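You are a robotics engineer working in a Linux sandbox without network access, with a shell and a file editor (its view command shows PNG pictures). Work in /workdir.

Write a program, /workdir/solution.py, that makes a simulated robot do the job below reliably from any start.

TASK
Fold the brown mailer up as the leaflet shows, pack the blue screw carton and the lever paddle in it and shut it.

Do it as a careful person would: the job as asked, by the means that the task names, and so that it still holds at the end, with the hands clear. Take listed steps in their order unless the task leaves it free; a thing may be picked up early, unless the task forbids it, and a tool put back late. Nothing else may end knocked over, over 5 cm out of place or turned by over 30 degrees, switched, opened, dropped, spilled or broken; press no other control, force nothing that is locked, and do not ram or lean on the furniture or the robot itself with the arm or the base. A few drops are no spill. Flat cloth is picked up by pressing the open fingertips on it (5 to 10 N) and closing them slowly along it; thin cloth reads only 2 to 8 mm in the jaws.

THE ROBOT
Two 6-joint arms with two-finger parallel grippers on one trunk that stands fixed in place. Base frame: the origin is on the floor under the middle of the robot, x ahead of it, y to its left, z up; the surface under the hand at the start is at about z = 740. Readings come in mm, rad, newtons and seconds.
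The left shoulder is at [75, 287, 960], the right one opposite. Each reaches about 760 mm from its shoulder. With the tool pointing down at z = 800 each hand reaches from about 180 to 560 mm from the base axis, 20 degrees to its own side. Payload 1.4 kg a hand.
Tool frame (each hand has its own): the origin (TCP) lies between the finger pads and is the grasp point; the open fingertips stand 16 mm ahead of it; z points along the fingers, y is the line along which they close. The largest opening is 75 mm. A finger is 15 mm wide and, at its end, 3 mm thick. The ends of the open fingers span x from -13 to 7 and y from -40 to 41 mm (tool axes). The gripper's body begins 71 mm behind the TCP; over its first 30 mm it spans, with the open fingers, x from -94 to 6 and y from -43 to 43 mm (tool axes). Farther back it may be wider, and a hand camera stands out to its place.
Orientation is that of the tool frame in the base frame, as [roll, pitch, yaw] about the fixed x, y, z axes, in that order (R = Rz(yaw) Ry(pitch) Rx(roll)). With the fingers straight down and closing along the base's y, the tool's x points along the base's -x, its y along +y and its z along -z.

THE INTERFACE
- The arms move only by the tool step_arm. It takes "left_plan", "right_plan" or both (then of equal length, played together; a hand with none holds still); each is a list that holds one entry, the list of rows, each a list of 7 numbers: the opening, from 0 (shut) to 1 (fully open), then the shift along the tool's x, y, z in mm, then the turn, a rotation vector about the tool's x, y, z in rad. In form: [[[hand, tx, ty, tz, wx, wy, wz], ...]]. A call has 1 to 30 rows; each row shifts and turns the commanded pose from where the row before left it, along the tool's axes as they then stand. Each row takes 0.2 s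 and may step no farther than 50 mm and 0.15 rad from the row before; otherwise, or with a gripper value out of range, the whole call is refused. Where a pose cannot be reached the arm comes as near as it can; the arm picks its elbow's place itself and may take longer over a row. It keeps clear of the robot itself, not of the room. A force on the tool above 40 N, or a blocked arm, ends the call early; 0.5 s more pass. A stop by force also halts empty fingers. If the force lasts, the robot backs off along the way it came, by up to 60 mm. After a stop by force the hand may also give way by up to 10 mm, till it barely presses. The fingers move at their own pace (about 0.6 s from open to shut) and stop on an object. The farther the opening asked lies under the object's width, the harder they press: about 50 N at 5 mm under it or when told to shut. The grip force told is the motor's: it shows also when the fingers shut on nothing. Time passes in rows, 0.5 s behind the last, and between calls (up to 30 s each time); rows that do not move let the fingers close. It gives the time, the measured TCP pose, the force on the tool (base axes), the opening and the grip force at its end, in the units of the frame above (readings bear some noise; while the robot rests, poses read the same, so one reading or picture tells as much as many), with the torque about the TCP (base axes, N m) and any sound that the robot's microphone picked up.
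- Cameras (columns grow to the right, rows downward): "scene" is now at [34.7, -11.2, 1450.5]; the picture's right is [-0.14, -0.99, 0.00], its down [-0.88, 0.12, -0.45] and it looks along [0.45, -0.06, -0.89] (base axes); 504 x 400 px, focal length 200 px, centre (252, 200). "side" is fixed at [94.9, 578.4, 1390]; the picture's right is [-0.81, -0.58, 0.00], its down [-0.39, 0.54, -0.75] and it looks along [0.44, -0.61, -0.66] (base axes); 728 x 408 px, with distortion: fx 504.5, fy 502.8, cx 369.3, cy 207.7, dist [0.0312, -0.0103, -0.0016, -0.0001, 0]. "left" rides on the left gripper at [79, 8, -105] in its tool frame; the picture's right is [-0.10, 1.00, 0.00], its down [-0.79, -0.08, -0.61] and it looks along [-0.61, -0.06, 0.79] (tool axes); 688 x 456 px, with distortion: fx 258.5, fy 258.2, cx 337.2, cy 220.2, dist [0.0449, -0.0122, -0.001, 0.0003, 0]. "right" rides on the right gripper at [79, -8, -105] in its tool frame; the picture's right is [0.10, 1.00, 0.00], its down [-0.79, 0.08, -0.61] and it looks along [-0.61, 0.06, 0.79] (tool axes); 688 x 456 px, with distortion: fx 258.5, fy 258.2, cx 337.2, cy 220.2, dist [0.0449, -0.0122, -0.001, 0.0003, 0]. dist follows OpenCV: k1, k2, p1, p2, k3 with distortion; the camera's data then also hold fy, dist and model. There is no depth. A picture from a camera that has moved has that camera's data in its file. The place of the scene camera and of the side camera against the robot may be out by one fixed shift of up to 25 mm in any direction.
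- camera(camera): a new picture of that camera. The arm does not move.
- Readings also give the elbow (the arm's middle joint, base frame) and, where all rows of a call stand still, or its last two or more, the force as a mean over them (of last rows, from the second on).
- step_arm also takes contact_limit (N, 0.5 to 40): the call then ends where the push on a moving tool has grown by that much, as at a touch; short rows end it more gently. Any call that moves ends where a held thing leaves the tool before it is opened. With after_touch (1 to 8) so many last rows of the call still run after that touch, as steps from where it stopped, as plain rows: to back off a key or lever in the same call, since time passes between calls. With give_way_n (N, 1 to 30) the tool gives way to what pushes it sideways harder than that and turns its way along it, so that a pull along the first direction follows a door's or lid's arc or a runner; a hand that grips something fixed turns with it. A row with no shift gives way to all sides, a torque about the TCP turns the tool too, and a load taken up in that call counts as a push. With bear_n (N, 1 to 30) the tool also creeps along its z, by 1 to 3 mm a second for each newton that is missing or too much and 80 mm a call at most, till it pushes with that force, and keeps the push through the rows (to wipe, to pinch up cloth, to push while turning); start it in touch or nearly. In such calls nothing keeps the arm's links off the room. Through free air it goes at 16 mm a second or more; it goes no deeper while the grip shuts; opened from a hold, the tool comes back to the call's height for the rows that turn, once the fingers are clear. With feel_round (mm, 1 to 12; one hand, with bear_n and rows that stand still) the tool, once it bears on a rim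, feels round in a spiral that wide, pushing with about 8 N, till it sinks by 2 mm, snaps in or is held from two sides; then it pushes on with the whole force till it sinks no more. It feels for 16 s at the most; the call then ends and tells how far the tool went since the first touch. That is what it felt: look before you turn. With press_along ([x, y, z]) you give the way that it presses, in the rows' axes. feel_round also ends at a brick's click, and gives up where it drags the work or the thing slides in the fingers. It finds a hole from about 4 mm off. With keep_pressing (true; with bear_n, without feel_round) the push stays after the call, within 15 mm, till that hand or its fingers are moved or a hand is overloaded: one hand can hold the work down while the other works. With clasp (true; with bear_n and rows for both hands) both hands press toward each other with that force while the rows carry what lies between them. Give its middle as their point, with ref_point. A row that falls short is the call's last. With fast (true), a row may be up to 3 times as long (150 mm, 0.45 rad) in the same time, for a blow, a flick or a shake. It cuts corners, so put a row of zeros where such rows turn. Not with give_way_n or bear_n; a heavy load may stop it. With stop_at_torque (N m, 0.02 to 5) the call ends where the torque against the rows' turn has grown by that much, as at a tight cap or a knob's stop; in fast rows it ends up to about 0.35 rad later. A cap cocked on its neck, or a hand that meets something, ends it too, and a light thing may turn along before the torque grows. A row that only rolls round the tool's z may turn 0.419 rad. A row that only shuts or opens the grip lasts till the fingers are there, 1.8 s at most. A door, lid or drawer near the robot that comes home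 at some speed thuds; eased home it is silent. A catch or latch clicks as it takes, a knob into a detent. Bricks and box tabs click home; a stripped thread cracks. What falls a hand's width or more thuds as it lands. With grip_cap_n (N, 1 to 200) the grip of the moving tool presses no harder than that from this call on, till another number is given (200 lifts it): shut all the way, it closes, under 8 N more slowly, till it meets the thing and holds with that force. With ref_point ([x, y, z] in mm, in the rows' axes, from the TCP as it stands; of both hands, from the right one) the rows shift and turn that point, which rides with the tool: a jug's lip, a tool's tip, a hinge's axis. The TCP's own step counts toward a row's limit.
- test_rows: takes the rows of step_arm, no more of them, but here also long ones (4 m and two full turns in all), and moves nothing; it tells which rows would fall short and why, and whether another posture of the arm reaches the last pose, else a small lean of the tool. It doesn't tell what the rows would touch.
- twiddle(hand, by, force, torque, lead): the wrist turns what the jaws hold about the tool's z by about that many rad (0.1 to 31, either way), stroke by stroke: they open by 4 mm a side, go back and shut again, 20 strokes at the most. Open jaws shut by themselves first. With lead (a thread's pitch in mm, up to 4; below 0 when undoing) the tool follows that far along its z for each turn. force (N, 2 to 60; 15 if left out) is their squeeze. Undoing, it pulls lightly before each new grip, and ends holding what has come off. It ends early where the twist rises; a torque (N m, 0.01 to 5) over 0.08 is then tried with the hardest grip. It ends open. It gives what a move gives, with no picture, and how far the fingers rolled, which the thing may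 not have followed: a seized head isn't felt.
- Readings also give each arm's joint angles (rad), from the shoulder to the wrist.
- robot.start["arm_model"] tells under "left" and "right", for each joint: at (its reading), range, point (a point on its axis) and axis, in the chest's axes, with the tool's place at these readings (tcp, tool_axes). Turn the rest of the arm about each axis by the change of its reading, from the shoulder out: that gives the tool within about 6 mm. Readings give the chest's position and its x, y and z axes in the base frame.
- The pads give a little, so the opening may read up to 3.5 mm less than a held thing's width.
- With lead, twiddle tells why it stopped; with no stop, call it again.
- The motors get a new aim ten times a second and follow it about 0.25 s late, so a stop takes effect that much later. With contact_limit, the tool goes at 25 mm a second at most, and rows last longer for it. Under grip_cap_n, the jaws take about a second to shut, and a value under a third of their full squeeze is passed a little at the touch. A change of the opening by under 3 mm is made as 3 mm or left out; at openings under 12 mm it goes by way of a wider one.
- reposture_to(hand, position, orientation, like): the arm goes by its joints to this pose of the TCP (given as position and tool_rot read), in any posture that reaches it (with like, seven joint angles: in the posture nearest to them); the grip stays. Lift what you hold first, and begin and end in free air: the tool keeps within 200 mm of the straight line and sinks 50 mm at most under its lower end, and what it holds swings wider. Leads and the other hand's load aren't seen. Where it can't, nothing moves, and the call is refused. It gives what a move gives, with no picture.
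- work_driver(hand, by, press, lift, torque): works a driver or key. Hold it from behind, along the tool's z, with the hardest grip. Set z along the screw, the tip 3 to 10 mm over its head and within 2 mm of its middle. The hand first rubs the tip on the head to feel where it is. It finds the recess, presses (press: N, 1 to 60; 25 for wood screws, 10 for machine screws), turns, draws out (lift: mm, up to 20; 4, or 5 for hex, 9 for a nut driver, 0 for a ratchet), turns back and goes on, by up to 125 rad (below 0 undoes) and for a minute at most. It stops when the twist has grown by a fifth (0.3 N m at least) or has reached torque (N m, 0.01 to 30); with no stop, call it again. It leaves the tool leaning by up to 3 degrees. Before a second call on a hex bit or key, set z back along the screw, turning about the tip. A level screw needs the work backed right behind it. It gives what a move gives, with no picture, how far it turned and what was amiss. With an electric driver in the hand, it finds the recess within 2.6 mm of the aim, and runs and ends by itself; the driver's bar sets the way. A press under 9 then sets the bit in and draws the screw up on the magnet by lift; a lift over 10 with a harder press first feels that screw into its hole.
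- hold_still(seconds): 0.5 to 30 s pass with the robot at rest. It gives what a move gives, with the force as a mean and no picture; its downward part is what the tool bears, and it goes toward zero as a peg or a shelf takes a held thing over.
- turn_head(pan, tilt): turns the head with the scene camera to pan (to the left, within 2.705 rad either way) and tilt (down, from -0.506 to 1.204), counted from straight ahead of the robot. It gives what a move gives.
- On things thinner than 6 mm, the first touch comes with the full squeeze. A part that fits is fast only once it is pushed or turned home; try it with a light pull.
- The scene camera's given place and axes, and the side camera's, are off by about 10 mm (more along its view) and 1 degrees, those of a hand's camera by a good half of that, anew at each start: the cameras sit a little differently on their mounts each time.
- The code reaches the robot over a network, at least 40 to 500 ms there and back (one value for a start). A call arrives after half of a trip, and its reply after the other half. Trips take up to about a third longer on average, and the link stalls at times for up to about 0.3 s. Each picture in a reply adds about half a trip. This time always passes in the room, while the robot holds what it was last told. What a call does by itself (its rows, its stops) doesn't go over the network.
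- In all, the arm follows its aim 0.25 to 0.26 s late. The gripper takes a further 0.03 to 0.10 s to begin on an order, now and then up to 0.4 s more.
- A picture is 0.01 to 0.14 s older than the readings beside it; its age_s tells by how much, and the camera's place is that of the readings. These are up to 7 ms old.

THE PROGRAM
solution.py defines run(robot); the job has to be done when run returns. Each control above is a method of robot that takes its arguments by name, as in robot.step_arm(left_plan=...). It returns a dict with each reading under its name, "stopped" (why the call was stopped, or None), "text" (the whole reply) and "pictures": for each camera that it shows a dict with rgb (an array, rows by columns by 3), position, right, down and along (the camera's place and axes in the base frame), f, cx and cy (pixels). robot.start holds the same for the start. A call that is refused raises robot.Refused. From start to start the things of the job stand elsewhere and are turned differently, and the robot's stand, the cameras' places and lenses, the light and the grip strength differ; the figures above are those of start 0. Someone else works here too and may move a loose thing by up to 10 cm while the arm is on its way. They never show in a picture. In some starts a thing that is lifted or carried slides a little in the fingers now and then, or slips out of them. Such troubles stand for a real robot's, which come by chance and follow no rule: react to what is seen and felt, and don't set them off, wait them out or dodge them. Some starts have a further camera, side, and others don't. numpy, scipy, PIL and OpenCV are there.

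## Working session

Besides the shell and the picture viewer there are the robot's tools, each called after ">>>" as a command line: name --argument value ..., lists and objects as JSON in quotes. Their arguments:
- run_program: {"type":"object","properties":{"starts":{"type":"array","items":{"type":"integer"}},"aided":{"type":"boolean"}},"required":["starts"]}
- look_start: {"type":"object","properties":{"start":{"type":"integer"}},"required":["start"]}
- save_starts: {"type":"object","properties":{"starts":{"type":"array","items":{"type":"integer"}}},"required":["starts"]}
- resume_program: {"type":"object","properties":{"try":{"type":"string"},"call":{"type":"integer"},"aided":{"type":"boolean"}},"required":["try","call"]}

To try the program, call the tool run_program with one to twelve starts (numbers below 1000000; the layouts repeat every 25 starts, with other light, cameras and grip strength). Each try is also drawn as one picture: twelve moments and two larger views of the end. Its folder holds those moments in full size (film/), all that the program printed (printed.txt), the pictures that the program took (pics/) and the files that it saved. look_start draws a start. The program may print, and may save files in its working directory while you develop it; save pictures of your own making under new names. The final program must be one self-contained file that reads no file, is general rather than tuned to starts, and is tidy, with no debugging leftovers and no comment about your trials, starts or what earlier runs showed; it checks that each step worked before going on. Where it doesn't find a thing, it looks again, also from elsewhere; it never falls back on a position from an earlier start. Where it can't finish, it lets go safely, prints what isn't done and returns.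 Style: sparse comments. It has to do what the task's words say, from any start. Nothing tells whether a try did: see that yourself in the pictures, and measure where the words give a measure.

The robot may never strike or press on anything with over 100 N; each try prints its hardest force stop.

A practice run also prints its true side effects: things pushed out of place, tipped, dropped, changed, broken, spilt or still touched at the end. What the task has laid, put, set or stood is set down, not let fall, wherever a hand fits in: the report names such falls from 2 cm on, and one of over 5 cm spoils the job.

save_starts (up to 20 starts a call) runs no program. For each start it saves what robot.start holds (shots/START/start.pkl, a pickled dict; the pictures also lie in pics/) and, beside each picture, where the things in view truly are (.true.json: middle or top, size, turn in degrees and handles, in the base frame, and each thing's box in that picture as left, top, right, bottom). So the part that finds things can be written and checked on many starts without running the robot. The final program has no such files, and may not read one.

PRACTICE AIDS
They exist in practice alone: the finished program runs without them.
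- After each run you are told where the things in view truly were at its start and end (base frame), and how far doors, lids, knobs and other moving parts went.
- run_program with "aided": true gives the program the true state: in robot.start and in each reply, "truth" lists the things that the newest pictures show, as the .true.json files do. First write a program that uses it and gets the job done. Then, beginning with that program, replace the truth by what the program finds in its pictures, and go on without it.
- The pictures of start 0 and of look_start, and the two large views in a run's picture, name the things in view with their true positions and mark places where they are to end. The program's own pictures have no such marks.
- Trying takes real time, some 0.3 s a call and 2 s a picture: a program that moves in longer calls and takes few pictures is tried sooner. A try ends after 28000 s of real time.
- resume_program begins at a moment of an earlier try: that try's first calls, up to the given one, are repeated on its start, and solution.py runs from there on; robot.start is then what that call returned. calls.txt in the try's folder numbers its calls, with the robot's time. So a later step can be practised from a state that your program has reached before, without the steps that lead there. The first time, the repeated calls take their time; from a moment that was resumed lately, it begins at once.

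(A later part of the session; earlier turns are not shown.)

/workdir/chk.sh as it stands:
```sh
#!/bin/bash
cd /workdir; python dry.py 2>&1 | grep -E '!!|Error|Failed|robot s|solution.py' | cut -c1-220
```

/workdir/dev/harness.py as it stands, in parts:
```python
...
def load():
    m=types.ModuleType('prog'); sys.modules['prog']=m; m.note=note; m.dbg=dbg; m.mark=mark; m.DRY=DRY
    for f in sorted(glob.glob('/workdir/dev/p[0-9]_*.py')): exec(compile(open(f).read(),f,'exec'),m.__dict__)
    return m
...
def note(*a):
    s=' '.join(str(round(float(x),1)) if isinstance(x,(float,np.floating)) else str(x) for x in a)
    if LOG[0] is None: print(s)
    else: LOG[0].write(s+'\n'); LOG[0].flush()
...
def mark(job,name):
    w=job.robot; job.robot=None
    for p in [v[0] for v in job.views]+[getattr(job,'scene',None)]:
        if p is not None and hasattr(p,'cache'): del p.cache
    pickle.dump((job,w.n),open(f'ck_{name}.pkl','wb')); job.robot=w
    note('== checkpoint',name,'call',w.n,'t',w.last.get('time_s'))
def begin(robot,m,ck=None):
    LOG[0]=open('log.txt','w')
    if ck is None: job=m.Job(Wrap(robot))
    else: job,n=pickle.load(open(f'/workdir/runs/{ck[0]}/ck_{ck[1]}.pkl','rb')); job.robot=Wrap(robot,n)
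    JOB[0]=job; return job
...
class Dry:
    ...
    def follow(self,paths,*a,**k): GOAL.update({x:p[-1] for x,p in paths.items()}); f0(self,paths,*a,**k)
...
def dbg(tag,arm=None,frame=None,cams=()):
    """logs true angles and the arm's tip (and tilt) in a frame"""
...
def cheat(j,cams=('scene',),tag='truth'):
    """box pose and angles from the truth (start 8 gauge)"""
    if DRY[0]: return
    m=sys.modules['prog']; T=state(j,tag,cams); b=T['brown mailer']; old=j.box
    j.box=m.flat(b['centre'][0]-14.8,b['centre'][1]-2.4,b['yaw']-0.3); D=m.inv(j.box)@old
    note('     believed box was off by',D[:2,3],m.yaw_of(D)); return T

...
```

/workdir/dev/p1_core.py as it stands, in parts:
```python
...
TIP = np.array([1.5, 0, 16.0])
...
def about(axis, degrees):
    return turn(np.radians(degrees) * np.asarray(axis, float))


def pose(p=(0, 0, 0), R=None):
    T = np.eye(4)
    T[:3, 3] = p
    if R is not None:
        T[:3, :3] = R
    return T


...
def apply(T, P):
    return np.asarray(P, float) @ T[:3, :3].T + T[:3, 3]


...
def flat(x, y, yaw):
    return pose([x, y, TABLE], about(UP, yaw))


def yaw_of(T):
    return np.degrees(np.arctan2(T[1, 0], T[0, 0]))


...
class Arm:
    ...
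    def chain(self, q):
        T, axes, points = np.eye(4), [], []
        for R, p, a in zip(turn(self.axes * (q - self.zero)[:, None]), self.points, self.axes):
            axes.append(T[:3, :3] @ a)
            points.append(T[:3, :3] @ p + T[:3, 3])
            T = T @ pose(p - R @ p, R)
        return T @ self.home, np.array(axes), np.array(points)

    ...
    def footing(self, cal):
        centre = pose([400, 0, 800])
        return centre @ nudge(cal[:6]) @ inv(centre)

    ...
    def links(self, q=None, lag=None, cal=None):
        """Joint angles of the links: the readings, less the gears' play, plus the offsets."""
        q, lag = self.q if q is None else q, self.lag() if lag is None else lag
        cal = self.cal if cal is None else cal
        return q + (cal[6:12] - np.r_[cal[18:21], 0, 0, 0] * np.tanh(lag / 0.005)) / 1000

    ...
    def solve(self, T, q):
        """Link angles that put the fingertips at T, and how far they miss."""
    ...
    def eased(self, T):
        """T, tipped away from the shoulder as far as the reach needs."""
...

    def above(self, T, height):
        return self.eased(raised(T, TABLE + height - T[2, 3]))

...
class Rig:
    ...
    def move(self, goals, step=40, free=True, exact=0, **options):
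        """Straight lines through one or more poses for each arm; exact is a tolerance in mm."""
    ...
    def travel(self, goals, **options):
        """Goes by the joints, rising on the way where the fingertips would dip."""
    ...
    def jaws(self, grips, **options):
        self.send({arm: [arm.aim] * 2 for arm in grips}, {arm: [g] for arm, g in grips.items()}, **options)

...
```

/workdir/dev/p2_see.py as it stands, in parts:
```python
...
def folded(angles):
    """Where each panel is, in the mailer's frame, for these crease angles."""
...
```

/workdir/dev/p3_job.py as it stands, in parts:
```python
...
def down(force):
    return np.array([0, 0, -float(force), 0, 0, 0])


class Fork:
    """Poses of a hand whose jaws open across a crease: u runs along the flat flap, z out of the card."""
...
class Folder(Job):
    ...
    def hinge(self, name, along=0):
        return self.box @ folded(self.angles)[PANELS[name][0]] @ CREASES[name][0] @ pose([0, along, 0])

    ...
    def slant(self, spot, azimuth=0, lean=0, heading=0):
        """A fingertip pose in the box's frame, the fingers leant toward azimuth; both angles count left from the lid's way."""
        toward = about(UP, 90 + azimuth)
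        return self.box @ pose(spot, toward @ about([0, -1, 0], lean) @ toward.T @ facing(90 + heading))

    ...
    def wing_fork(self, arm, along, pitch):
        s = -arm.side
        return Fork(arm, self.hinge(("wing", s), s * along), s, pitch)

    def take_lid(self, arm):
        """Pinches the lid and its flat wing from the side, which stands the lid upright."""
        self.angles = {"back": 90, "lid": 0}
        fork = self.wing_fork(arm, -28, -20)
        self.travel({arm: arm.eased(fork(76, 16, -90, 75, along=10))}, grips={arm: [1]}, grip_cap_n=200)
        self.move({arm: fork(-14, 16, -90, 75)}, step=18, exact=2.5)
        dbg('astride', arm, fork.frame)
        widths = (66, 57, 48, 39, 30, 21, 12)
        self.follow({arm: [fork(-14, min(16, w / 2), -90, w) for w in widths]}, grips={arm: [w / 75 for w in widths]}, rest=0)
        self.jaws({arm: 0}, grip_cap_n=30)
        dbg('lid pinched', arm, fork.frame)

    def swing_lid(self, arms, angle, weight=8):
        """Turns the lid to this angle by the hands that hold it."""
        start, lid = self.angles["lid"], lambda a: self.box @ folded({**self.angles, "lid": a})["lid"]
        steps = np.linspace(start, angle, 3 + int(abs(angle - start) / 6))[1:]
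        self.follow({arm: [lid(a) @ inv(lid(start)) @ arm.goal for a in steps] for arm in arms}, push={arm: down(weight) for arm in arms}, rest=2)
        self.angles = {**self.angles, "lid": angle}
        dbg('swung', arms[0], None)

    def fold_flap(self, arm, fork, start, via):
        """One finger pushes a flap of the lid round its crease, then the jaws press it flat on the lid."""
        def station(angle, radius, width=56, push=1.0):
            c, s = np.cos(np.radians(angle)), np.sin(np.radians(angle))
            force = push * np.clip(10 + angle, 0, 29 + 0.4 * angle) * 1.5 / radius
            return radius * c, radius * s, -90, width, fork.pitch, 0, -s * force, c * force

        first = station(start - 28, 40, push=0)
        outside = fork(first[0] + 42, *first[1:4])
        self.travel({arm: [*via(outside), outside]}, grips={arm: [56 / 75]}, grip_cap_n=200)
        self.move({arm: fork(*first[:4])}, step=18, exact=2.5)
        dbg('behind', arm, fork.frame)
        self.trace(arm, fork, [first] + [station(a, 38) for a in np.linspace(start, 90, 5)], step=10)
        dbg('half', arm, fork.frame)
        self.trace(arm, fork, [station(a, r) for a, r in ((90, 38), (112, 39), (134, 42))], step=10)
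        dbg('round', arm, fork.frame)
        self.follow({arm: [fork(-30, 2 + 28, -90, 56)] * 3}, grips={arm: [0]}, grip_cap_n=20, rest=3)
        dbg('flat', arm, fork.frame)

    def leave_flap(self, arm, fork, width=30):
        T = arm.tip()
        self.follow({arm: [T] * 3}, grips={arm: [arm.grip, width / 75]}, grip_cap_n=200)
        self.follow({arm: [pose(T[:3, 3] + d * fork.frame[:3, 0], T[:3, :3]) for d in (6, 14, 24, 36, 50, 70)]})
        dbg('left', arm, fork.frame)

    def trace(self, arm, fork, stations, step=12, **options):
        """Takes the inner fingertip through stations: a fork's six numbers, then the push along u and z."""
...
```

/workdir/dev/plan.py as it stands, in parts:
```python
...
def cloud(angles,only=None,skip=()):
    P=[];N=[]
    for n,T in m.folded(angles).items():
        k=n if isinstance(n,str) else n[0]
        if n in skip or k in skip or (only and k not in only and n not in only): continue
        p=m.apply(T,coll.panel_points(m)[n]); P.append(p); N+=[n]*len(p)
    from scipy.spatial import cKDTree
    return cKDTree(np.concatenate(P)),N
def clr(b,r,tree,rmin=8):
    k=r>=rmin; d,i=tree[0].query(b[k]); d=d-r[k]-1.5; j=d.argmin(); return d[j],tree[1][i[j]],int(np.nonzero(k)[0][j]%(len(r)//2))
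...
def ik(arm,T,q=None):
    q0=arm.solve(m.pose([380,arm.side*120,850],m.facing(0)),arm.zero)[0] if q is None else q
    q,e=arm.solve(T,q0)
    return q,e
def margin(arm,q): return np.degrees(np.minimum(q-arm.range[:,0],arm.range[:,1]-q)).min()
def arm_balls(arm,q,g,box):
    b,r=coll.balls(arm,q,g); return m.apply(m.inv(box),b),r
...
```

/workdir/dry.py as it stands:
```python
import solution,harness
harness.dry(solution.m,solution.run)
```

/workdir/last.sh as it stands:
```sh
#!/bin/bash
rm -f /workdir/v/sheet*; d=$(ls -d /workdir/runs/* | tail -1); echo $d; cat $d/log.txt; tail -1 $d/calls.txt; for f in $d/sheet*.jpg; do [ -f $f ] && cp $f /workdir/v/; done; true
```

View /workdir/runs/067_start8/film.png

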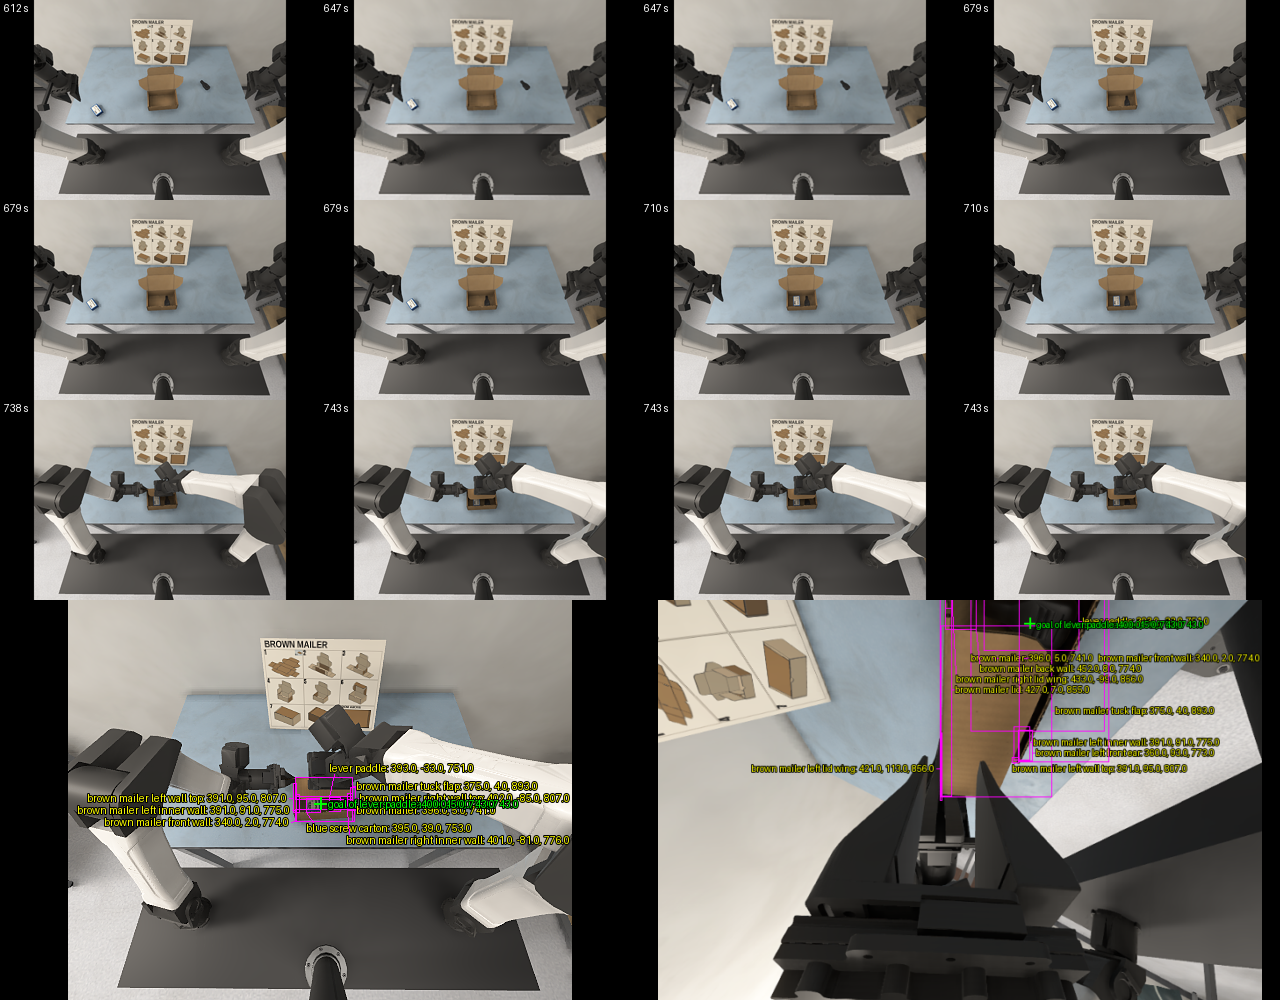

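```bash
cd /workdir; python - <<'E'
s=open('dev/p3_job.py').read()
a=s.index("        self.trace(arm, fork, [station(a, r) for a, r in ((90, 38)"); b=s.index("    def leave_flap")
s=s[:a]+'''        self.trace(arm, fork, [station(90, 38), station(112, 39), station(134, 42), station(138, 42, 32, 0.3), station(168, 32, 9, 0)], step=10)
        dbg('round', arm, fork.frame)
        self.jaws({arm: 0}, grip_cap_n=30)
        dbg('flat', arm, fork.frame)

    def fold_wing(self, arm):
        fork = self.wing_fork(arm, -16, -12)
        self.fold_flap(arm, fork, 0, lambda T: [arm.eased(T @ pose([0, 0, -40]))])
        self.follow({arm: [arm.tip()]}, push={arm: down(8)})
        arm.press = 8

    def ridge(self, arm, elevation, width, radius=30, along=30, pitch=15):
        """The pose with the jaws astride the lid's front edge, one finger on the lid and one on the tuck flap."""
        half = np.degrees(np.arcsin((min(width, 36) - CARD) / 2 / radius))
        lid = self.box @ folded({"back": 90, "lid": 90 - elevation})["lid"]
        frame = lid @ CREASES["tuck"][0] @ pose([0, -along, 0], about([0, 1, 0], half))
        return Fork(arm, frame, 1, pitch)(-radius * np.cos(np.radians(half)), width / 2, -90, width)

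'''+s[b:]
open('dev/p3_job.py','w').write(s)
E
cat > solution.py <<'E'
import sys; sys.path.insert(0,'/workdir/dev')
from harness import *
m=load(); globals().update({k:v for k,v in m.__dict__.items() if k[0]!='_'})
@guard
def run(robot):
    j=begin(robot,m,('067_start8','held')); L,R=j.left,j.right
    fork=Fork(R,j.hinge('tuck',-25),1,20)
    j.fold_flap(R,fork,22,lambda T:[T@pose([0,0,-30])])
    j.leave_flap(R,fork); cheat(j)
    j.move({R:R.eased(j.slant([170,20,200],80,45,90))})
    j.fold_wing(R); cheat(j,('scene','right'))
    mark(j,'right')
    L.press=0; j.leave_flap(L,j.wing_fork(L,-28,-20)); j.move({L:L.goal@pose([0,0,-20])})
    j.fold_wing(L); cheat(j,('scene','left'))
    mark(j,'left')
    j.swing_lid([L,R],42)
    R.press=0; j.leave_flap(R,j.wing_fork(R,-16,-12),24)
    T=j.ridge(R,48,60); note(inv(j.box)@T)
    j.travel({R:[R.goal@pose([0,0,-30]),R.eased(j.slant([150,0,200],70,45,90)),T@pose([0,0,-60])]},grips={R:[0.8]})
    j.move({R:T},step=15,exact=2); dbg('astride',R,None)
    j.follow({R:[j.ridge(R,48,w) for w in (52,44,38,33)]},grips={R:[w/75 for w in (52,44,38,33)]},rest=2); dbg('ridge',R,None,('scene','right'))
    mark(j,'ridge')
E
./chk.sh;  python dry.py | tail
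```

```text
orkdir/solution.py", line 11, in run
    raise Failed(f"the {self.name} hand cannot reach {np.round(T[:3, 3])}")
prog.Failed: the right hand cannot reach [ 457. -194.  879.]
 robot s 18.2
  File "/workdir/dev/p3_job.py", line 445, in <lambda>
    self.fold_flap(arm, fork, 0, lambda T: [arm.eased(T @ pose([0, 0, -40]))])
                                            ~~~~~~~~~^^^^^^^^^^^^^^^^^^^^^^^
  File "/workdir/dev/p1_core.py", line 195, in eased
    raise Failed(f"the {self.name} hand cannot reach {np.round(T[:3, 3])}")
prog.Failed: the right hand cannot reach [ 457. -194.  879.]

== checkpoint end call 390 t None
real s 0.5 {}
 robot s 18.2
```

```bash
cd /workdir; python - <<'E'
s=open('dev/p1_core.py').read()
s=s.replace('''    def above(self, T, height):''','''    def near(self, T):
        """The reachable pose that is nearest to T."""
        return self.footing(self.cal) @ self.chain(self.solve(T, self.links())[0])[0] @ pose(TIP)

    def above(self, T, height):''')
open('dev/p1_core.py','w').write(s)
s=open('dev/p3_job.py').read()
s=s.replace("lambda T: [arm.eased(T @ pose([0, 0, -40]))]","lambda T: [arm.near(T @ pose([0, 0, -30]))]")
s=s.replace("self.travel({arm: arm.eased(fork(76, 16, -90, 75, along=10))}","self.travel({arm: arm.near(fork(76, 16, -90, 75, along=10))}")
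open('dev/p3_job.py','w').write(s)
E
sed -i 's/j.move({L:L.goal@pose(\[0,0,-20\])})/j.move({L:L.near(L.goal@pose([0,0,-20]))})/; s/R.goal@pose(\[0,0,-30\]),/R.near(R.goal@pose([0,0,-30])),/' solution.py; python dry.py | tail
```

```text
== checkpoint right call 390 t None
== checkpoint left call 390 t None
[[  1.   -0.   -0.3  30. ]
 [  0.   -1.    0.1 -13.1]
 [ -0.3  -0.2  -1.  123.2]
 [  0.    0.    0.    1. ]]
== checkpoint ridge call 390 t None
== checkpoint end call 390 t None
real s 0.8 {}
 robot s 61.0
```

>>> resume_program --try "067_start8" --call 390 --aided true

```text
start 8: the program ran to its end; ended at 751 s after 13 calls; force stops 0; side effects: spares lid is still touched; spares left dust is still touched; picture: runs/068_start8/film.png
truly, at the start (base frame, mm): brown mailer middle [426.0, -13.0, 741.0], turned -79.0 degrees; blue screw carton middle [332.0, 430.0, 750.0], turned -137.0 degrees; brown mailer inside top [430.0, -12.0, 743.0], turned -79.0 degrees; lever paddle middle [528.0, -310.0, 748.0], turned -148.0 degrees; brown mailer left inner wall middle [388.0, 180.0, 741.0], turned to 0.0 degrees (shut 90.0, open 0.0); brown mailer right front ear middle [361.0, -143.0, 741.0], turned to -0.0 degrees (shut 90.0, open 0.0); brown mailer left wall top middle [395.0, 146.0, 741.0], turned to 0.0 degrees (shut 90.0, open 0.0); brown mailer left outer wall middle [402.0, 111.0, 741.0], turned to -0.0 degrees (shut 90.0, open 0.0); brown mailer front wall middle [339.0, -30.0, 741.0], turned to 0.0 degrees (shut 90.0, open 0.0); brown mailer left front ear middle [318.0, 83.0, 741.0], turned to -0.0 degrees (shut 90.0, open 0.0); brown mailer right outer wall middle [450.0, -137.0, 741.0], turned to -0.0 degrees (shut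 90.0, open 0.0); brown mailer right wall top middle [456.0, -172.0, 741.0], turned to 0.0 degrees (shut 90.0, open 0.0); brown mailer left back ear middle [490.0, 116.0, 741.0], turned to 0.0 degrees (shut 90.0, open 0.0); brown mailer right inner wall middle [463.0, -207.0, 741.0], turned to 0.0 degrees (shut 90.0, open 0.0); brown mailer right back ear middle [534.0, -109.0, 741.0], turned to 0.0 degrees (shut 90.0, open 0.0); brown mailer back wall middle [513.0, 4.0, 741.0], turned to -0.0 degrees (shut 90.0, open 0.0)
truly, at the end (base frame, mm): brown mailer middle [401.0, 6.0, 741.0], turned -86.0 degrees; blue screw carton middle [399.0, 41.0, 753.0], turned -176.0 degrees; brown mailer inside top [405.0, 7.0, 743.0], turned -86.0 degrees; lever paddle middle [399.0, -31.0, 751.0], turned -176.0 degrees; brown mailer left lid wing middle [422.0, 114.0, 855.0], turned to -1.4 degrees (shut 90.0, open 0.0); brown mailer left wall top middle [394.0, 96.0, 807.0], turned to 82.6 degrees (shut 90.0, open 0.0); brown mailer left inner wall middle [394.0, 93.0, 775.0], turned to 96.7 degrees (shut 90.0, open 0.0); brown mailer left outer wall middle [394.0, 100.0, 774.0], turned to 89.6 degrees (shut 90.0, open 0.0); brown mailer lid middle [430.0, 9.0, 855.0], turned to 26.9 degrees (shut 90.0, open 0.0); brown mailer left front ear middle [362.0, 94.0, 773.0], turned to 89.5 degrees (shut 90.0, open 0.0); brown mailer tuck flap middle [382.0, 5.0, 885.0], turned to 99.5 degrees (shut 90.0, open 0.0); brown mailer back wall middle [457.0, 11.0, 774.0], turned to 91.2 degrees (shut 90.0, open 0.0); brown mailer right lid wing middle [438.0, -97.0, 855.0], turned to 0.1 degrees (shut 90.0, open 0.0); brown mailer front wall middle [344.0, 2.0, 774.0], turned to 89.5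 degrees (shut 90.0, open 0.0); brown mailer right wall top middle [408.0, -84.0, 807.0], turned to 80.9 degrees (shut 90.0, open 0.0); brown mailer right inner wall middle [408.0, -80.0, 776.0], turned to 98.3 degrees (shut 90.0, open 0.0)
truly, parts that move: brown mailer left inner wall turns from 90 (shut) to 0 (open) degrees: 0 at the start, 0 to 96.7 on the way, 96.7 at the end; brown mailer right front ear turns from 90 (shut) to 0 (open) degrees: -0 at the start, -0 to -0 on the way, -0 at the end; brown mailer left wall top turns from 90 (shut) to 0 (open) degrees: 0 at the start, 0 to 82.8 on the way, 82.6 at the end; brown mailer left outer wall turns from 90 (shut) to 0 (open) degrees: -0 at the start, -0 to 89.6 on the way, 89.6 at the end; brown mailer front wall turns from 90 (shut) to 0 (open) degrees: 0 at the start, 0 to 89.5 on the way, 89.5 at the end; brown mailer left front ear turns from 90 (shut) to 0 (open) degrees: -0 at the start, -0 to 89.5 on the way, 89.5 at the end; brown mailer right outer wall turns from 90 (shut) to 0 (open) degrees: -0 at the start, -0 to 89.6 on the way, 89.6 at the end; brown mailer right wall top turns from 90 (shut) to 0 (open) degrees: 0 at the start, 0 to 81.1 on the way, 80.9 at the end
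```

```bash
cd /workdir; ./last.sh | sed -E 's/(Lbe|Lfe|Rbe|Rfe|Linner|Rinner|Louter|Router|Lwall top|Rwall top)=[0-9]+ ?//g'
```

```text
/workdir/runs/068_start8
#392 behind | box [393.0, 5.0, 741.0] -87.0 0 | back=91 front=90 lid=25 tuck flap=22
     tip [ 39.2   1.2 -30.6] goal [ 39.8   0.  -32.2] rot err [ 0.1  1.  -0.7] F [-5.1 -3.2  5.7] open 56.3 grip 0.1
#393 half | box [393.0, 5.0, 741.0] -87.0 0 | back=91 front=90 lid=26 tuck flap=88
     tip [ 1.2 -4.3 11. ] goal [ 0.  0. 10.] rot err [-0.7  0.9  1. ] F [-9.1 -4.5  8.2] open 56.3 grip 0.0
  [ 394 STOPPED stopped in row 10 (right hand): the held thing left the tool; the comm forces before [3.9, -0.5, 4.6] [-1.5, -0.2, 7.6] after [0.1, 0.3, 0.1] [1.0, 1.5, 1.2] ]
#398 round | box [401.0, 6.0, 741.0] -85.0 0 | back=91 lid=27 tuck flap=163
     tip [-26.5  -0.7  -0.5] goal [-31.3   0.    2.2] rot err [-0.1 -0.  -0.1] F [-4.   6.2 -7.1] open 9.3 grip 3.0
#399 flat | box [401.0, 6.0, 741.0] -86.0 0 | back=91 lid=27 tuck flap=172
     tip [-26.1   0.   -2.1] goal [-31.3   0.    2.2] rot err [ 0.2 -0.5 -0.2] F [-3.9  6.1 -6.7] open 5.0 grip 27.6
#401 left | box [401.0, 6.0, 741.0] -86.0 0 | back=91 front=90 lid=27 tuck flap=100
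     tip [49.  -0.4 -7.5] goal [43.9  0.  -2.1] rot err [-0.9 -1.1 -0.7] F [ 8.2  2.8 -2.8] open 29.9 grip 0.0
#402 truth | box [401.0, 6.0, 741.0] -86.0 0 | back=91 front=90 lid=27 tuck flap=100
     believed box was off by [ 0.4 -9. ] -2.0
rkdir/dev/p3_job.py", line 445, in fold_wing
    self.fold_flap(arm, fork, 0, lambda T: [arm.near(T @ pose([0, 0, -30]))])
    ~~~~~~~~~~~~~~^^^^^^^^^^^^^^^^^^^^^^^^^^^^^^^^^^^^^^^^^^^^^^^^^^^^^^^^^^^
  File "/workdir/dev/p3_job.py", line 433, in fold_flap
    self.travel({arm: [*via(outside), outside]}, grips={arm: [56 / 75]}, grip_cap_n=200)
    ~~~~~~~~~~~^^^^^^^^^^^^^^^^^^^^^^^^^^^^^^^^^^^^^^^^^^^^^^^^^^^^^^^^^^^^^^^^^^^^^^^^^
  File "/workdir/dev/p1_core.py", line 357, in travel
    self.follow(paths, free=True, **options)
    ~~~~~~~~~~~^^^^^^^^^^^^^^^^^^^^^^^^^^^^^
  File "/workdir/dev/p1_core.py", line 313, in follow
    aims[arm] = arm.aims(path, forces)
                ~~~~~~~~^^^^^^^^^^^^^^
  File "/workdir/dev/p1_core.py", line 224, in aims
    raise Failed(f"the {self.name} hand cannot reach {np.round(T[:3, 3])}")
prog.Failed: the right hand cannot reach [ 474. -151.  871.]

== checkpoint end call 403 t 750.7
real s 118.8 {'step_arm': array([ 12., 117.,  26.]), 'camera': array([1., 2., 0.])}
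403 750.7 s step_arm
```

```bash
cat > /tmp/w.py <<'E'
import sys; sys.path.insert(0,'/workdir/dev')
from plan import *
np.set_printoptions(precision=0,suppress=True,linewidth=200)
A={'front':90,'back':90,'tuck':100}
for s in (1,-1): A.update({('outer',s):90,('rim',s):82,('inner',s):97,('front ear',s):90,('back ear',s):90})
A['lid']=25
for pitch,lean,al in ((-12,-90,-16),(-12,-76,-16),(-18,-78,-16),(-18,-78,-22),(-24,-80,-22)):
  for bx,yaw in ((380,-90),(410,-84),(410,-96)):
        box=m.flat(bx,0,yaw)
        fr=box@m.folded(A)['lid']@m.CREASES['wing',1][0]@m.pose([0,al,0])
        f=m.Fork(R,fr,1,pitch); out=[]
        for u,z,l,w,wing in ((77,-19,lean,56,0),(35,-19,lean,56,0),(0,38,lean,56,90),(-29,30,(lean-90)/2,56,134),(-31,7,-90,9,170)):
            T=f(u,z,l,w); q,e=ik(R,T)
            b,r=arm_balls(R,q,w/75,box); c=clr(b,r,cloud(A,skip=('wing','lid')))
            out.append(f'e{e:3.0f} m{margin(R,q):3.0f} c{c[0]:3.0f} {str(c[1])[:6]:6s}')
        print(pitch,lean,al,bx,yaw,' | '.join(out))
E
python /tmp/w.py
```

```text
-12 -90 -16 380 -90 e  0 m  6 c 94 ('rim' | e  0 m 11 c 64 ('rim' | e  0 m 16 c 27 ('rim' | e  0 m 20 c  9 tuck   | e  0 m 20 c 11 tuck  
-12 -90 -16 410 -84 e 68 m  3 c 95 tuck   | e  0 m  9 c 64 ('rim' | e  0 m 11 c 27 ('rim' | e  0 m 13 c  9 tuck   | e  0 m 14 c 11 tuck  
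-12 -90 -16 410 -96 e  0 m 10 c 94 ('rim' | e  0 m 15 c 64 ('rim' | e  0 m 21 c 27 ('rim' | e  0 m 25 c  9 tuck   | e  0 m 25 c 11 tuck  
-12 -76 -16 380 -90 e  0 m 11 c 92 ('oute | e  0 m 18 c 62 ('oute | e 10 m  3 c 20 ('oute | e  0 m 19 c  8 tuck   | e  0 m 20 c 11 tuck  
-12 -76 -16 410 -84 e  0 m  7 c 92 ('oute | e  0 m 13 c 62 ('oute | e  0 m 17 c 25 ('oute | e  0 m 17 c  8 tuck   | e  0 m 14 c 11 tuck  
-12 -76 -16 410 -96 e  0 m 17 c 92 ('oute | e  0 m 16 c 62 ('oute | e 20 m  3 c 16 ('rim' | e  0 m 16 c  8 tuck   | e  0 m 25 c 11 tuck  
-18 -78 -16 380 -90 e  0 m 17 c 93 ('oute | e  0 m 23 c 61 tuck   | e  0 m 22 c 27 tuck   | e  0 m 30 c  3 tuck   | e  0 m 27 c  5 tuck  
-18 -78 -16 410 -84 e  0 m 13 c 93 ('oute | e  0 m 17 c 61 tuck   | e  0 m 22 c 27 tuck   | e  0 m 23 c  3 tuck   | e  0 m 20 c  5 tuck  
-18 -78 -16 410 -96 e  0 m 22 c 93 ('oute | e  0 m 28 c 61 tuck   | e  0 m 18 c 27 tuck   | e  0 m 31 c  3 tuck   | e  0 m 32 c  5 tuck  
-18 -78 -22 380 -90 e  0 m 17 c 89 ('rim' | e  0 m 23 c 59 ('rim' | e  0 m 21 c 22 ('rim' | e  0 m 30 c  6 tuck   | e  0 m 26 c  4 tuck  
-18 -78 -22 410 -84 e  0 m 13 c 89 ('rim' | e  0 m 17 c 59 ('rim' | e  0 m 22 c 22 ('rim' | e  0 m 23 c  6 tuck   | e  0 m 20 c  4 tuck  
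-18 -78 -22 410 -96 e  0 m 22 c 89 ('rim' | e  0 m 28 c 59 ('rim' | e  0 m 17 c 22 ('rim' | e  0 m 30 c  6 tuck   | e  0 m 31 c  4 tuck  
-24 -80 -22 380 -90 e  0 m 23 c 90 ('rim' | e  0 m 28 c 58 tuck   | e  0 m 27 c 24 ('rim' | e  0 m 34 c  2 tuck   | e  0 m 33 c -2 tuck  
-24 -80 -22 410 -84 e  0 m 19 c 90 ('rim' | e  0 m 23 c 58 tuck   | e  0 m 28 c 24 ('rim' | e  0 m 29 c  2 tuck   | e  0 m 27 c -2 tuck  
-24 -80 -22 410 -96 e  0 m 27 c 90 ('rim' | e  0 m 33 c 58 tuck   | e  0 m 28 c 24 ('rim' | e  0 m 36 c  2 tuck   | e  0 m 38 c -2 tuck  
```

```bash
cd /workdir; python - <<'E'
s=open('dev/p3_job.py').read()
s=s.replace("return radius * c, radius * s, -90, width, fork.pitch, 0, -s * force, c * force","return radius * c, radius * s, np.interp(angle, (0, 100), (-78, -90)), width, fork.pitch, 0, -s * force, c * force")
s=s.replace("fork = self.wing_fork(arm, -16, -12)","fork = self.wing_fork(arm, -20, -17)")
s=s.replace("station(134, 42), station(138, 42, 32, 0.3), station(168, 32, 9, 0)]","station(132, 42), station(136, 42, 32, 0.3), station(168, 32, 9, 0)]")
s=s.replace('''    def swing_lid(self''','''    def lid(self, angle=None):
        return self.box @ folded(self.angles if angle is None else {"back": 90, "lid": angle})["lid"]

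    def follow_lid(self, arm):
        """Takes the box's place from the hand that holds its lid."""
        B = arm.tip() @ inv(arm.grasp) @ inv(folded(self.angles)["lid"])
        hinge = apply(B, [0, 50, 120]) - about(UP, yaw_of(B)) @ [0, 50, 0]
        self.box = flat(*hinge[:2], yaw_of(B))
        arm.goal = self.lid() @ arm.grasp

    def swing_lid(self''')
a=s.index('        start, lid = self.angles["lid"]'); b=s.index('        self.angles = {**self.angles, "lid": angle}')
s=s[:a]+'''        steps = np.linspace(self.angles["lid"], angle, 3 + int(abs(angle - self.angles["lid"]) / 6))[1:]
        self.follow({arm: [self.lid(a) @ arm.grasp for a in steps] for arm in arms}, push={arm: down(weight) for arm in arms}, rest=2)
'''+s[b:]
s=s.replace("""        dbg('lid pinched', arm, fork.frame)
""","""        dbg('lid pinched', arm, fork.frame)
        arm.grasp = inv(self.lid()) @ arm.tip()
""")
s=s.replace("""        self.follow({arm: [arm.tip()]}, push={arm: down(8)})
        arm.press = 8
""","""        arm.grasp = inv(self.lid()) @ arm.tip()
        self.follow({arm: [arm.tip()]}, push={arm: down(8)})
        arm.press = 8
""")
s=s.replace('''        lid = self.box @ folded({"back": 90, "lid": 90 - elevation})["lid"]
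        frame = lid @ CREASES''','''        frame = self.lid(90 - elevation) @ CREASES''')
open('dev/p3_job.py','w').write(s)
E
cat > solution.py <<'E'
import sys; sys.path.insert(0,'/workdir/dev')
from harness import *
m=load(); globals().update({k:v for k,v in m.__dict__.items() if k[0]!='_'})
@guard
def run(robot):
    j=begin(robot,m,('068_start8','end')); L,R=j.left,j.right
    L.grasp=inv(j.lid())@L.tip()
    j.fold_wing(R); j.follow_lid(L); cheat(j,('scene','right')); R.grasp=inv(j.lid())@R.tip()
    mark(j,'right')
    L.press=0; j.leave_flap(L,j.wing_fork(L,-28,-20)); j.follow_lid(R)
    j.fold_wing(L); j.follow_lid(R); cheat(j,('scene','left'))
    for a in j.arms: a.grasp=inv(j.lid())@a.tip()
    mark(j,'left')
    j.swing_lid([L,R],42)
    R.press=0; j.leave_flap(R,j.wing_fork(R,-20,-17),24); j.follow_lid(L); cheat(j)
    T=j.ridge(R,48,60)
    j.travel({R:[R.near(R.goal@pose([0,0,-30])),R.eased(j.slant([150,0,200],70,45,90)),T@pose([0,0,-60])]},grips={R:[0.8]})
    j.move({R:T},step=15,exact=2); dbg('astride',R,None)
    j.follow({R:[j.ridge(R,48,w) for w in (52,44,38,33)]},grips={R:[w/75 for w in (52,44,38,33)]},rest=2); dbg('ridge',R,None,('scene','right'))
    mark(j,'ridge')
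E
./chk.sh
```

```text
 robot s 40.6
```

>>> resume_program --try "068_start8" --call 403 --aided true

```text
start 8: the program ran to its end; ended at 800 s after 28 calls; force stops 0; side effects: spares lid is still touched; spares flap is still touched; spares left dust is still touched; picture: runs/069_start8/film.png
truly, at the start (base frame, mm): brown mailer middle [426.0, -13.0, 741.0], turned -79.0 degrees; blue screw carton middle [332.0, 430.0, 750.0], turned -137.0 degrees; brown mailer inside top [430.0, -12.0, 743.0], turned -79.0 degrees; lever paddle middle [528.0, -310.0, 748.0], turned -148.0 degrees; brown mailer left inner wall middle [388.0, 180.0, 741.0], turned to 0.0 degrees (shut 90.0, open 0.0); brown mailer right front ear middle [361.0, -143.0, 741.0], turned to -0.0 degrees (shut 90.0, open 0.0); brown mailer left wall top middle [395.0, 146.0, 741.0], turned to 0.0 degrees (shut 90.0, open 0.0); brown mailer left outer wall middle [402.0, 111.0, 741.0], turned to -0.0 degrees (shut 90.0, open 0.0); brown mailer front wall middle [339.0, -30.0, 741.0], turned to 0.0 degrees (shut 90.0, open 0.0); brown mailer left front ear middle [318.0, 83.0, 741.0], turned to -0.0 degrees (shut 90.0, open 0.0); brown mailer right outer wall middle [450.0, -137.0, 741.0], turned to -0.0 degrees (shut 90.0, open 0.0); brown mailer right wall top middle [456.0, -172.0, 741.0], turned to 0.0 degrees (shut 90.0, open 0.0); brown mailer left back ear middle [490.0, 116.0, 741.0], turned to 0.0 degrees (shut 90.0, open 0.0); brown mailer right inner wall middle [463.0, -207.0, 741.0], turned to 0.0 degrees (shut 90.0, open 0.0); brown mailer right back ear middle [534.0, -109.0, 741.0], turned to 0.0 degrees (shut 90.0, open 0.0); brown mailer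 back wall middle [513.0, 4.0, 741.0], turned to -0.0 degrees (shut 90.0, open 0.0)
truly, at the end (base frame, mm): brown mailer middle [360.0, -34.0, 745.0], turned -103.0 degrees; blue screw carton middle [370.0, -3.0, 755.0], turned 165.0 degrees; brown mailer inside top [364.0, -35.0, 746.0], turned -103.0 degrees; lever paddle middle [351.0, -78.0, 756.0], turned 166.0 degrees; brown mailer left lid wing middle [399.0, 69.0, 844.0], turned to 11.2 degrees (shut 90.0, open 0.0); brown mailer tuck flap middle [338.0, -25.0, 863.0], turned to 127.1 degrees (shut 90.0, open 0.0); brown mailer left wall top middle [380.0, 56.0, 806.0], turned to 95.2 degrees (shut 90.0, open 0.0); brown mailer lid middle [379.0, -35.0, 850.0], turned to 40.8 degrees (shut 90.0, open 0.0); brown mailer left outer wall middle [381.0, 58.0, 774.0], turned to 89.6 degrees (shut 90.0, open 0.0); brown mailer left inner wall middle [380.0, 52.0, 774.0], turned to 85.0 degrees (shut 90.0, open 0.0); brown mailer right lid wing middle [354.0, -137.0, 852.0], turned to 8.0 degrees (shut 90.0, open 0.0); brown mailer left front ear middle [349.0, 62.0, 773.0], turned to 89.5 degrees (shut 90.0, open 0.0); brown mailer right wall top middle [341.0, -120.0, 812.0], turned to 91.6 degrees (shut 90.0, open 0.0); brown mailer right inner wall middle [342.0, -117.0, 780.0], turned to 87.8 degrees (shut 90.0, open 0.0); brown mailer front wall middle [305.0, -21.0, 777.0], turned to 89.5 degrees (shut 90.0, open 0.0); brown mailer right outer wall middle [340.0, -124.0, 780.0], turned to 89.6 degrees (shut 90.0, open 0.0)
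truly, parts that move: brown mailer left inner wall turns from 90 (shut) to 0 (open) degrees: 0 at the start, 0 to 96.9 on the way, 85 at the end; brown mailer right front ear turns from 90 (shut) to 0 (open) degrees: -0 at the start, -0 to -0 on the way, -0 at the end; brown mailer left wall top turns from 90 (shut) to 0 (open) degrees: 0 at the start, 0 to 95.5 on the way, 95.2 at the end; brown mailer left outer wall turns from 90 (shut) to 0 (open) degrees: -0 at the start, -0 to 89.6 on the way, 89.6 at the end; brown mailer front wall turns from 90 (shut) to 0 (open) degrees: 0 at the start, 0 to 89.5 on the way, 89.5 at the end; brown mailer left front ear turns from 90 (shut) to 0 (open) degrees: -0 at the start, -0 to 89.5 on the way, 89.5 at the end; brown mailer right outer wall turns from 90 (shut) to 0 (open) degrees: -0 at the start, -0 to 90.4 on the way, 89.6 at the end; brown mailer right wall top turns from 90 (shut) to 0 (open) degrees: 0 at the start, 0 to 91.6 on the way, 91.6 at the end
```

```bash
cd /workdir; ./last.sh | sed -E 's/(Lbe|Lfe|Rbe|Rfe|Linner|Rinner|Louter|Router|Lwall top|Rwall top)=[0-9]+ ?//g'
```

```text
/workdir/runs/069_start8
#405 behind | box [401.0, 6.0, 741.0] -86.0 0 | back=91 front=90 lid=27 tuck flap=100
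     tip [ 41.9   0.9 -46.3] goal [ 41.1   0.  -46.2] rot err [ 0.3 -0.3  0.1] F [-3.5 -4.9  2. ] open 55.9 grip 0.0
#406 half | box [395.0, 8.0, 741.0] -87.0 0 | back=90 front=90 lid=28 Rwing=23 tuck flap=100
     tip [  7.5   6.8 -16.8] goal [ 0.6  0.  10. ] rot err [ 5.5 -1.5  0.1] F [-5.7 -6.8 -5.6] open 55.5 grip 0.0
#407 round | box [393.0, 9.0, 741.0] -88.0 0 | back=90 front=90 lid=28 Rwing=13 tuck flap=100
     tip [-29.7   1.9  -6.2] goal [-31.3   0.    2.2] rot err [ 1.2 -0.7  0.1] F [-1.2 -7.3 -8.6] open 8.4 grip 0.1
#408 flat | box [393.0, 9.0, 741.0] -88.0 0 | back=90 front=90 lid=28 Rwing=16 tuck flap=100
     tip [-28.4   1.5  -7.2] goal [-31.3   0.    2.2] rot err [ 1.2 -0.9  0.2] F [-1.6 -7.2 -8.2] open 0.8 grip 0.7
#411 truth | box [393.0, 9.0, 741.0] -88.0 0 | back=90 front=90 lid=29 Rwing=22 tuck flap=100
     believed box was off by [1.3 3.9] 1.4
== checkpoint right call 411 t 764.2
#413 left | box [369.0, 17.0, 741.0] -98.0 0 | back=91 front=90 lid=9 Rwing=11 tuck flap=99
     tip [61.8 -2.4 -0.7] goal [58.3  1.6  4.7] rot err [-0.8 -0.4 -0. ] F [ 4.5 -5.7 -4.7] open 30.4 grip 0.1
#416 behind | box [369.0, 19.0, 741.0] -101.0 0 | back=91 front=90 lid=6 Rwing=10 tuck flap=99
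     tip [ 42.8   0.9 -47.3] goal [ 41.1  -0.  -46.2] rot err [-0.2 -0.5 -0.1] F [-5.3 11.8 -5.5] open 56.4 grip 0.1
#417 half | box [362.0, -2.0, 741.0] -104.0 0 | back=91 front=90 Lwing=-8 lid=5 Rwing=10 tuck flap=99
     tip [ 14.2   5.8 -10.9] goal [ 0.6 -0.  10. ] rot err [-2.9 -3.2 -3.3] F [ -4.8 -11.   -4.1] open 56.6 grip 1.0
#418 round | box [360.0, -27.0, 742.0] -104.0 0 | back=91 front=90 Lwing=11 lid=19 Rwing=9 tuck flap=99
     tip [-28.9   3.   -0.6] goal [-31.3  -0.    2.2] rot err [ 0.1 -0.3 -0.5] F [ 0.5  5.6 -3.9] open 8.8 grip 0.7
#419 flat | box [366.0, -28.0, 743.0] -104.0 2 | back=91 front=90 Lwing=15 lid=23 Rwing=9 tuck flap=99
     tip [-29.9   2.    0.7] goal [-31.3  -0.    2.2] rot err [0.3 0.1 0. ] F [ 0.3  4.7 -3. ] open 2.4 grip 28.2
#422 truth | box [363.0, -27.0, 741.0] -104.0 0 | back=91 front=90 Lwing=15 lid=24 Rwing=9 tuck flap=99
     believed box was off by [-34.8  11.9] 15.2
== checkpoint left call 422 t 783.9
#423 swung | box [360.0, -26.0, 742.0] -106.0 0 | back=91 front=90 Lwing=13 lid=40 Rwing=10 tuck flap=99
     tip [-99.5  24.   94. ] goal [-98.2  23.9  92. ] rot err [-0.2 -0.3  0.4] F [  5.   -5.1 -18.1] open 2.9 grip 32.1
#425 left | box [362.0, -30.0, 743.0] -103.0 1 | back=91 front=90 Lwing=12 lid=40 Rwing=9 tuck flap=99
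     tip [ 17.5 -62.4  -6. ] goal [ 18.6 -61.5   0.6] rot err [ 1.8 -0.6 -0.6] F [ 7.3 15.9 -5.9] open 23.9 grip 0.0
#426 truth | box [362.0, -30.0, 743.0] -103.0 1 | back=91 front=90 Lwing=12 lid=40 Rwing=9 tuck flap=99
     believed box was off by [-3.3  0.2] -0.4
#428 astride | box [360.0, -33.0, 744.0] -103.0 2 | back=91 front=90 Lwing=12 lid=40 Rwing=8 tuck flap=104
     tip [ 30.9 -13.5 123.8] goal [ 30.  -13.1 123.2] rot err [ 0.2  0.  -0.2] F [-2.9  0.3 -4.8] open 60.0 grip 0.5
#431 ridge | box [360.0, -34.0, 745.0] -103.0 2 | back=91 front=90 Lwing=11 lid=41 Rwing=8 tuck flap=127
     tip [ 30.5  -9.1 125.8] goal [ 30.  -11.5 122.5] rot err [ 0.3  0.7 -0.2] F [ 7.5 -7.7  0.6] open 31.7 grip 0.7
== checkpoint ridge call 431 t 799.3
== checkpoint end call 431 t 799.3
real s 179.0 {'step_arm': array([ 21., 165.,  49.]), 'camera': array([ 7., 14.,  0.])}
431 800.1 s camera
```

```bash
cd /workdir; ls runs/069_start8/film runs/069_start8/pics | head -40; sed -n 400,412p runs/069_start8/calls.txt
```

```text
runs/069_start8/film:
00_722s.png
01_761s.png
02_761s.png
03_765s.png
04_765s.png
05_784s.png
06_784s.png
07_791s.png
08_791s.png
09_800s.png
10_800s.png
11_800s.png

runs/069_start8/pics:
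485_scene.json
485_scene.png
486_right.json
486_right.png
496_scene.json
496_scene.png
497_left.json
497_left.png
501_scene.json
501_scene.png
505_scene.json
505_scene.png
506_right.json
506_right.png
400 745.9 s step_arm
401 748.1 s step_arm
402 748.4 s camera
403 750.7 s step_arm
404 753.2 s step_arm
405 754.8 s step_arm
406 757.9 s step_arm
407 760.9 s step_arm
408 762.3 s step_arm
409 764.2 s step_arm
410 764.6 s camera
411 765.2 s camera
412 767.5 s step_arm
```

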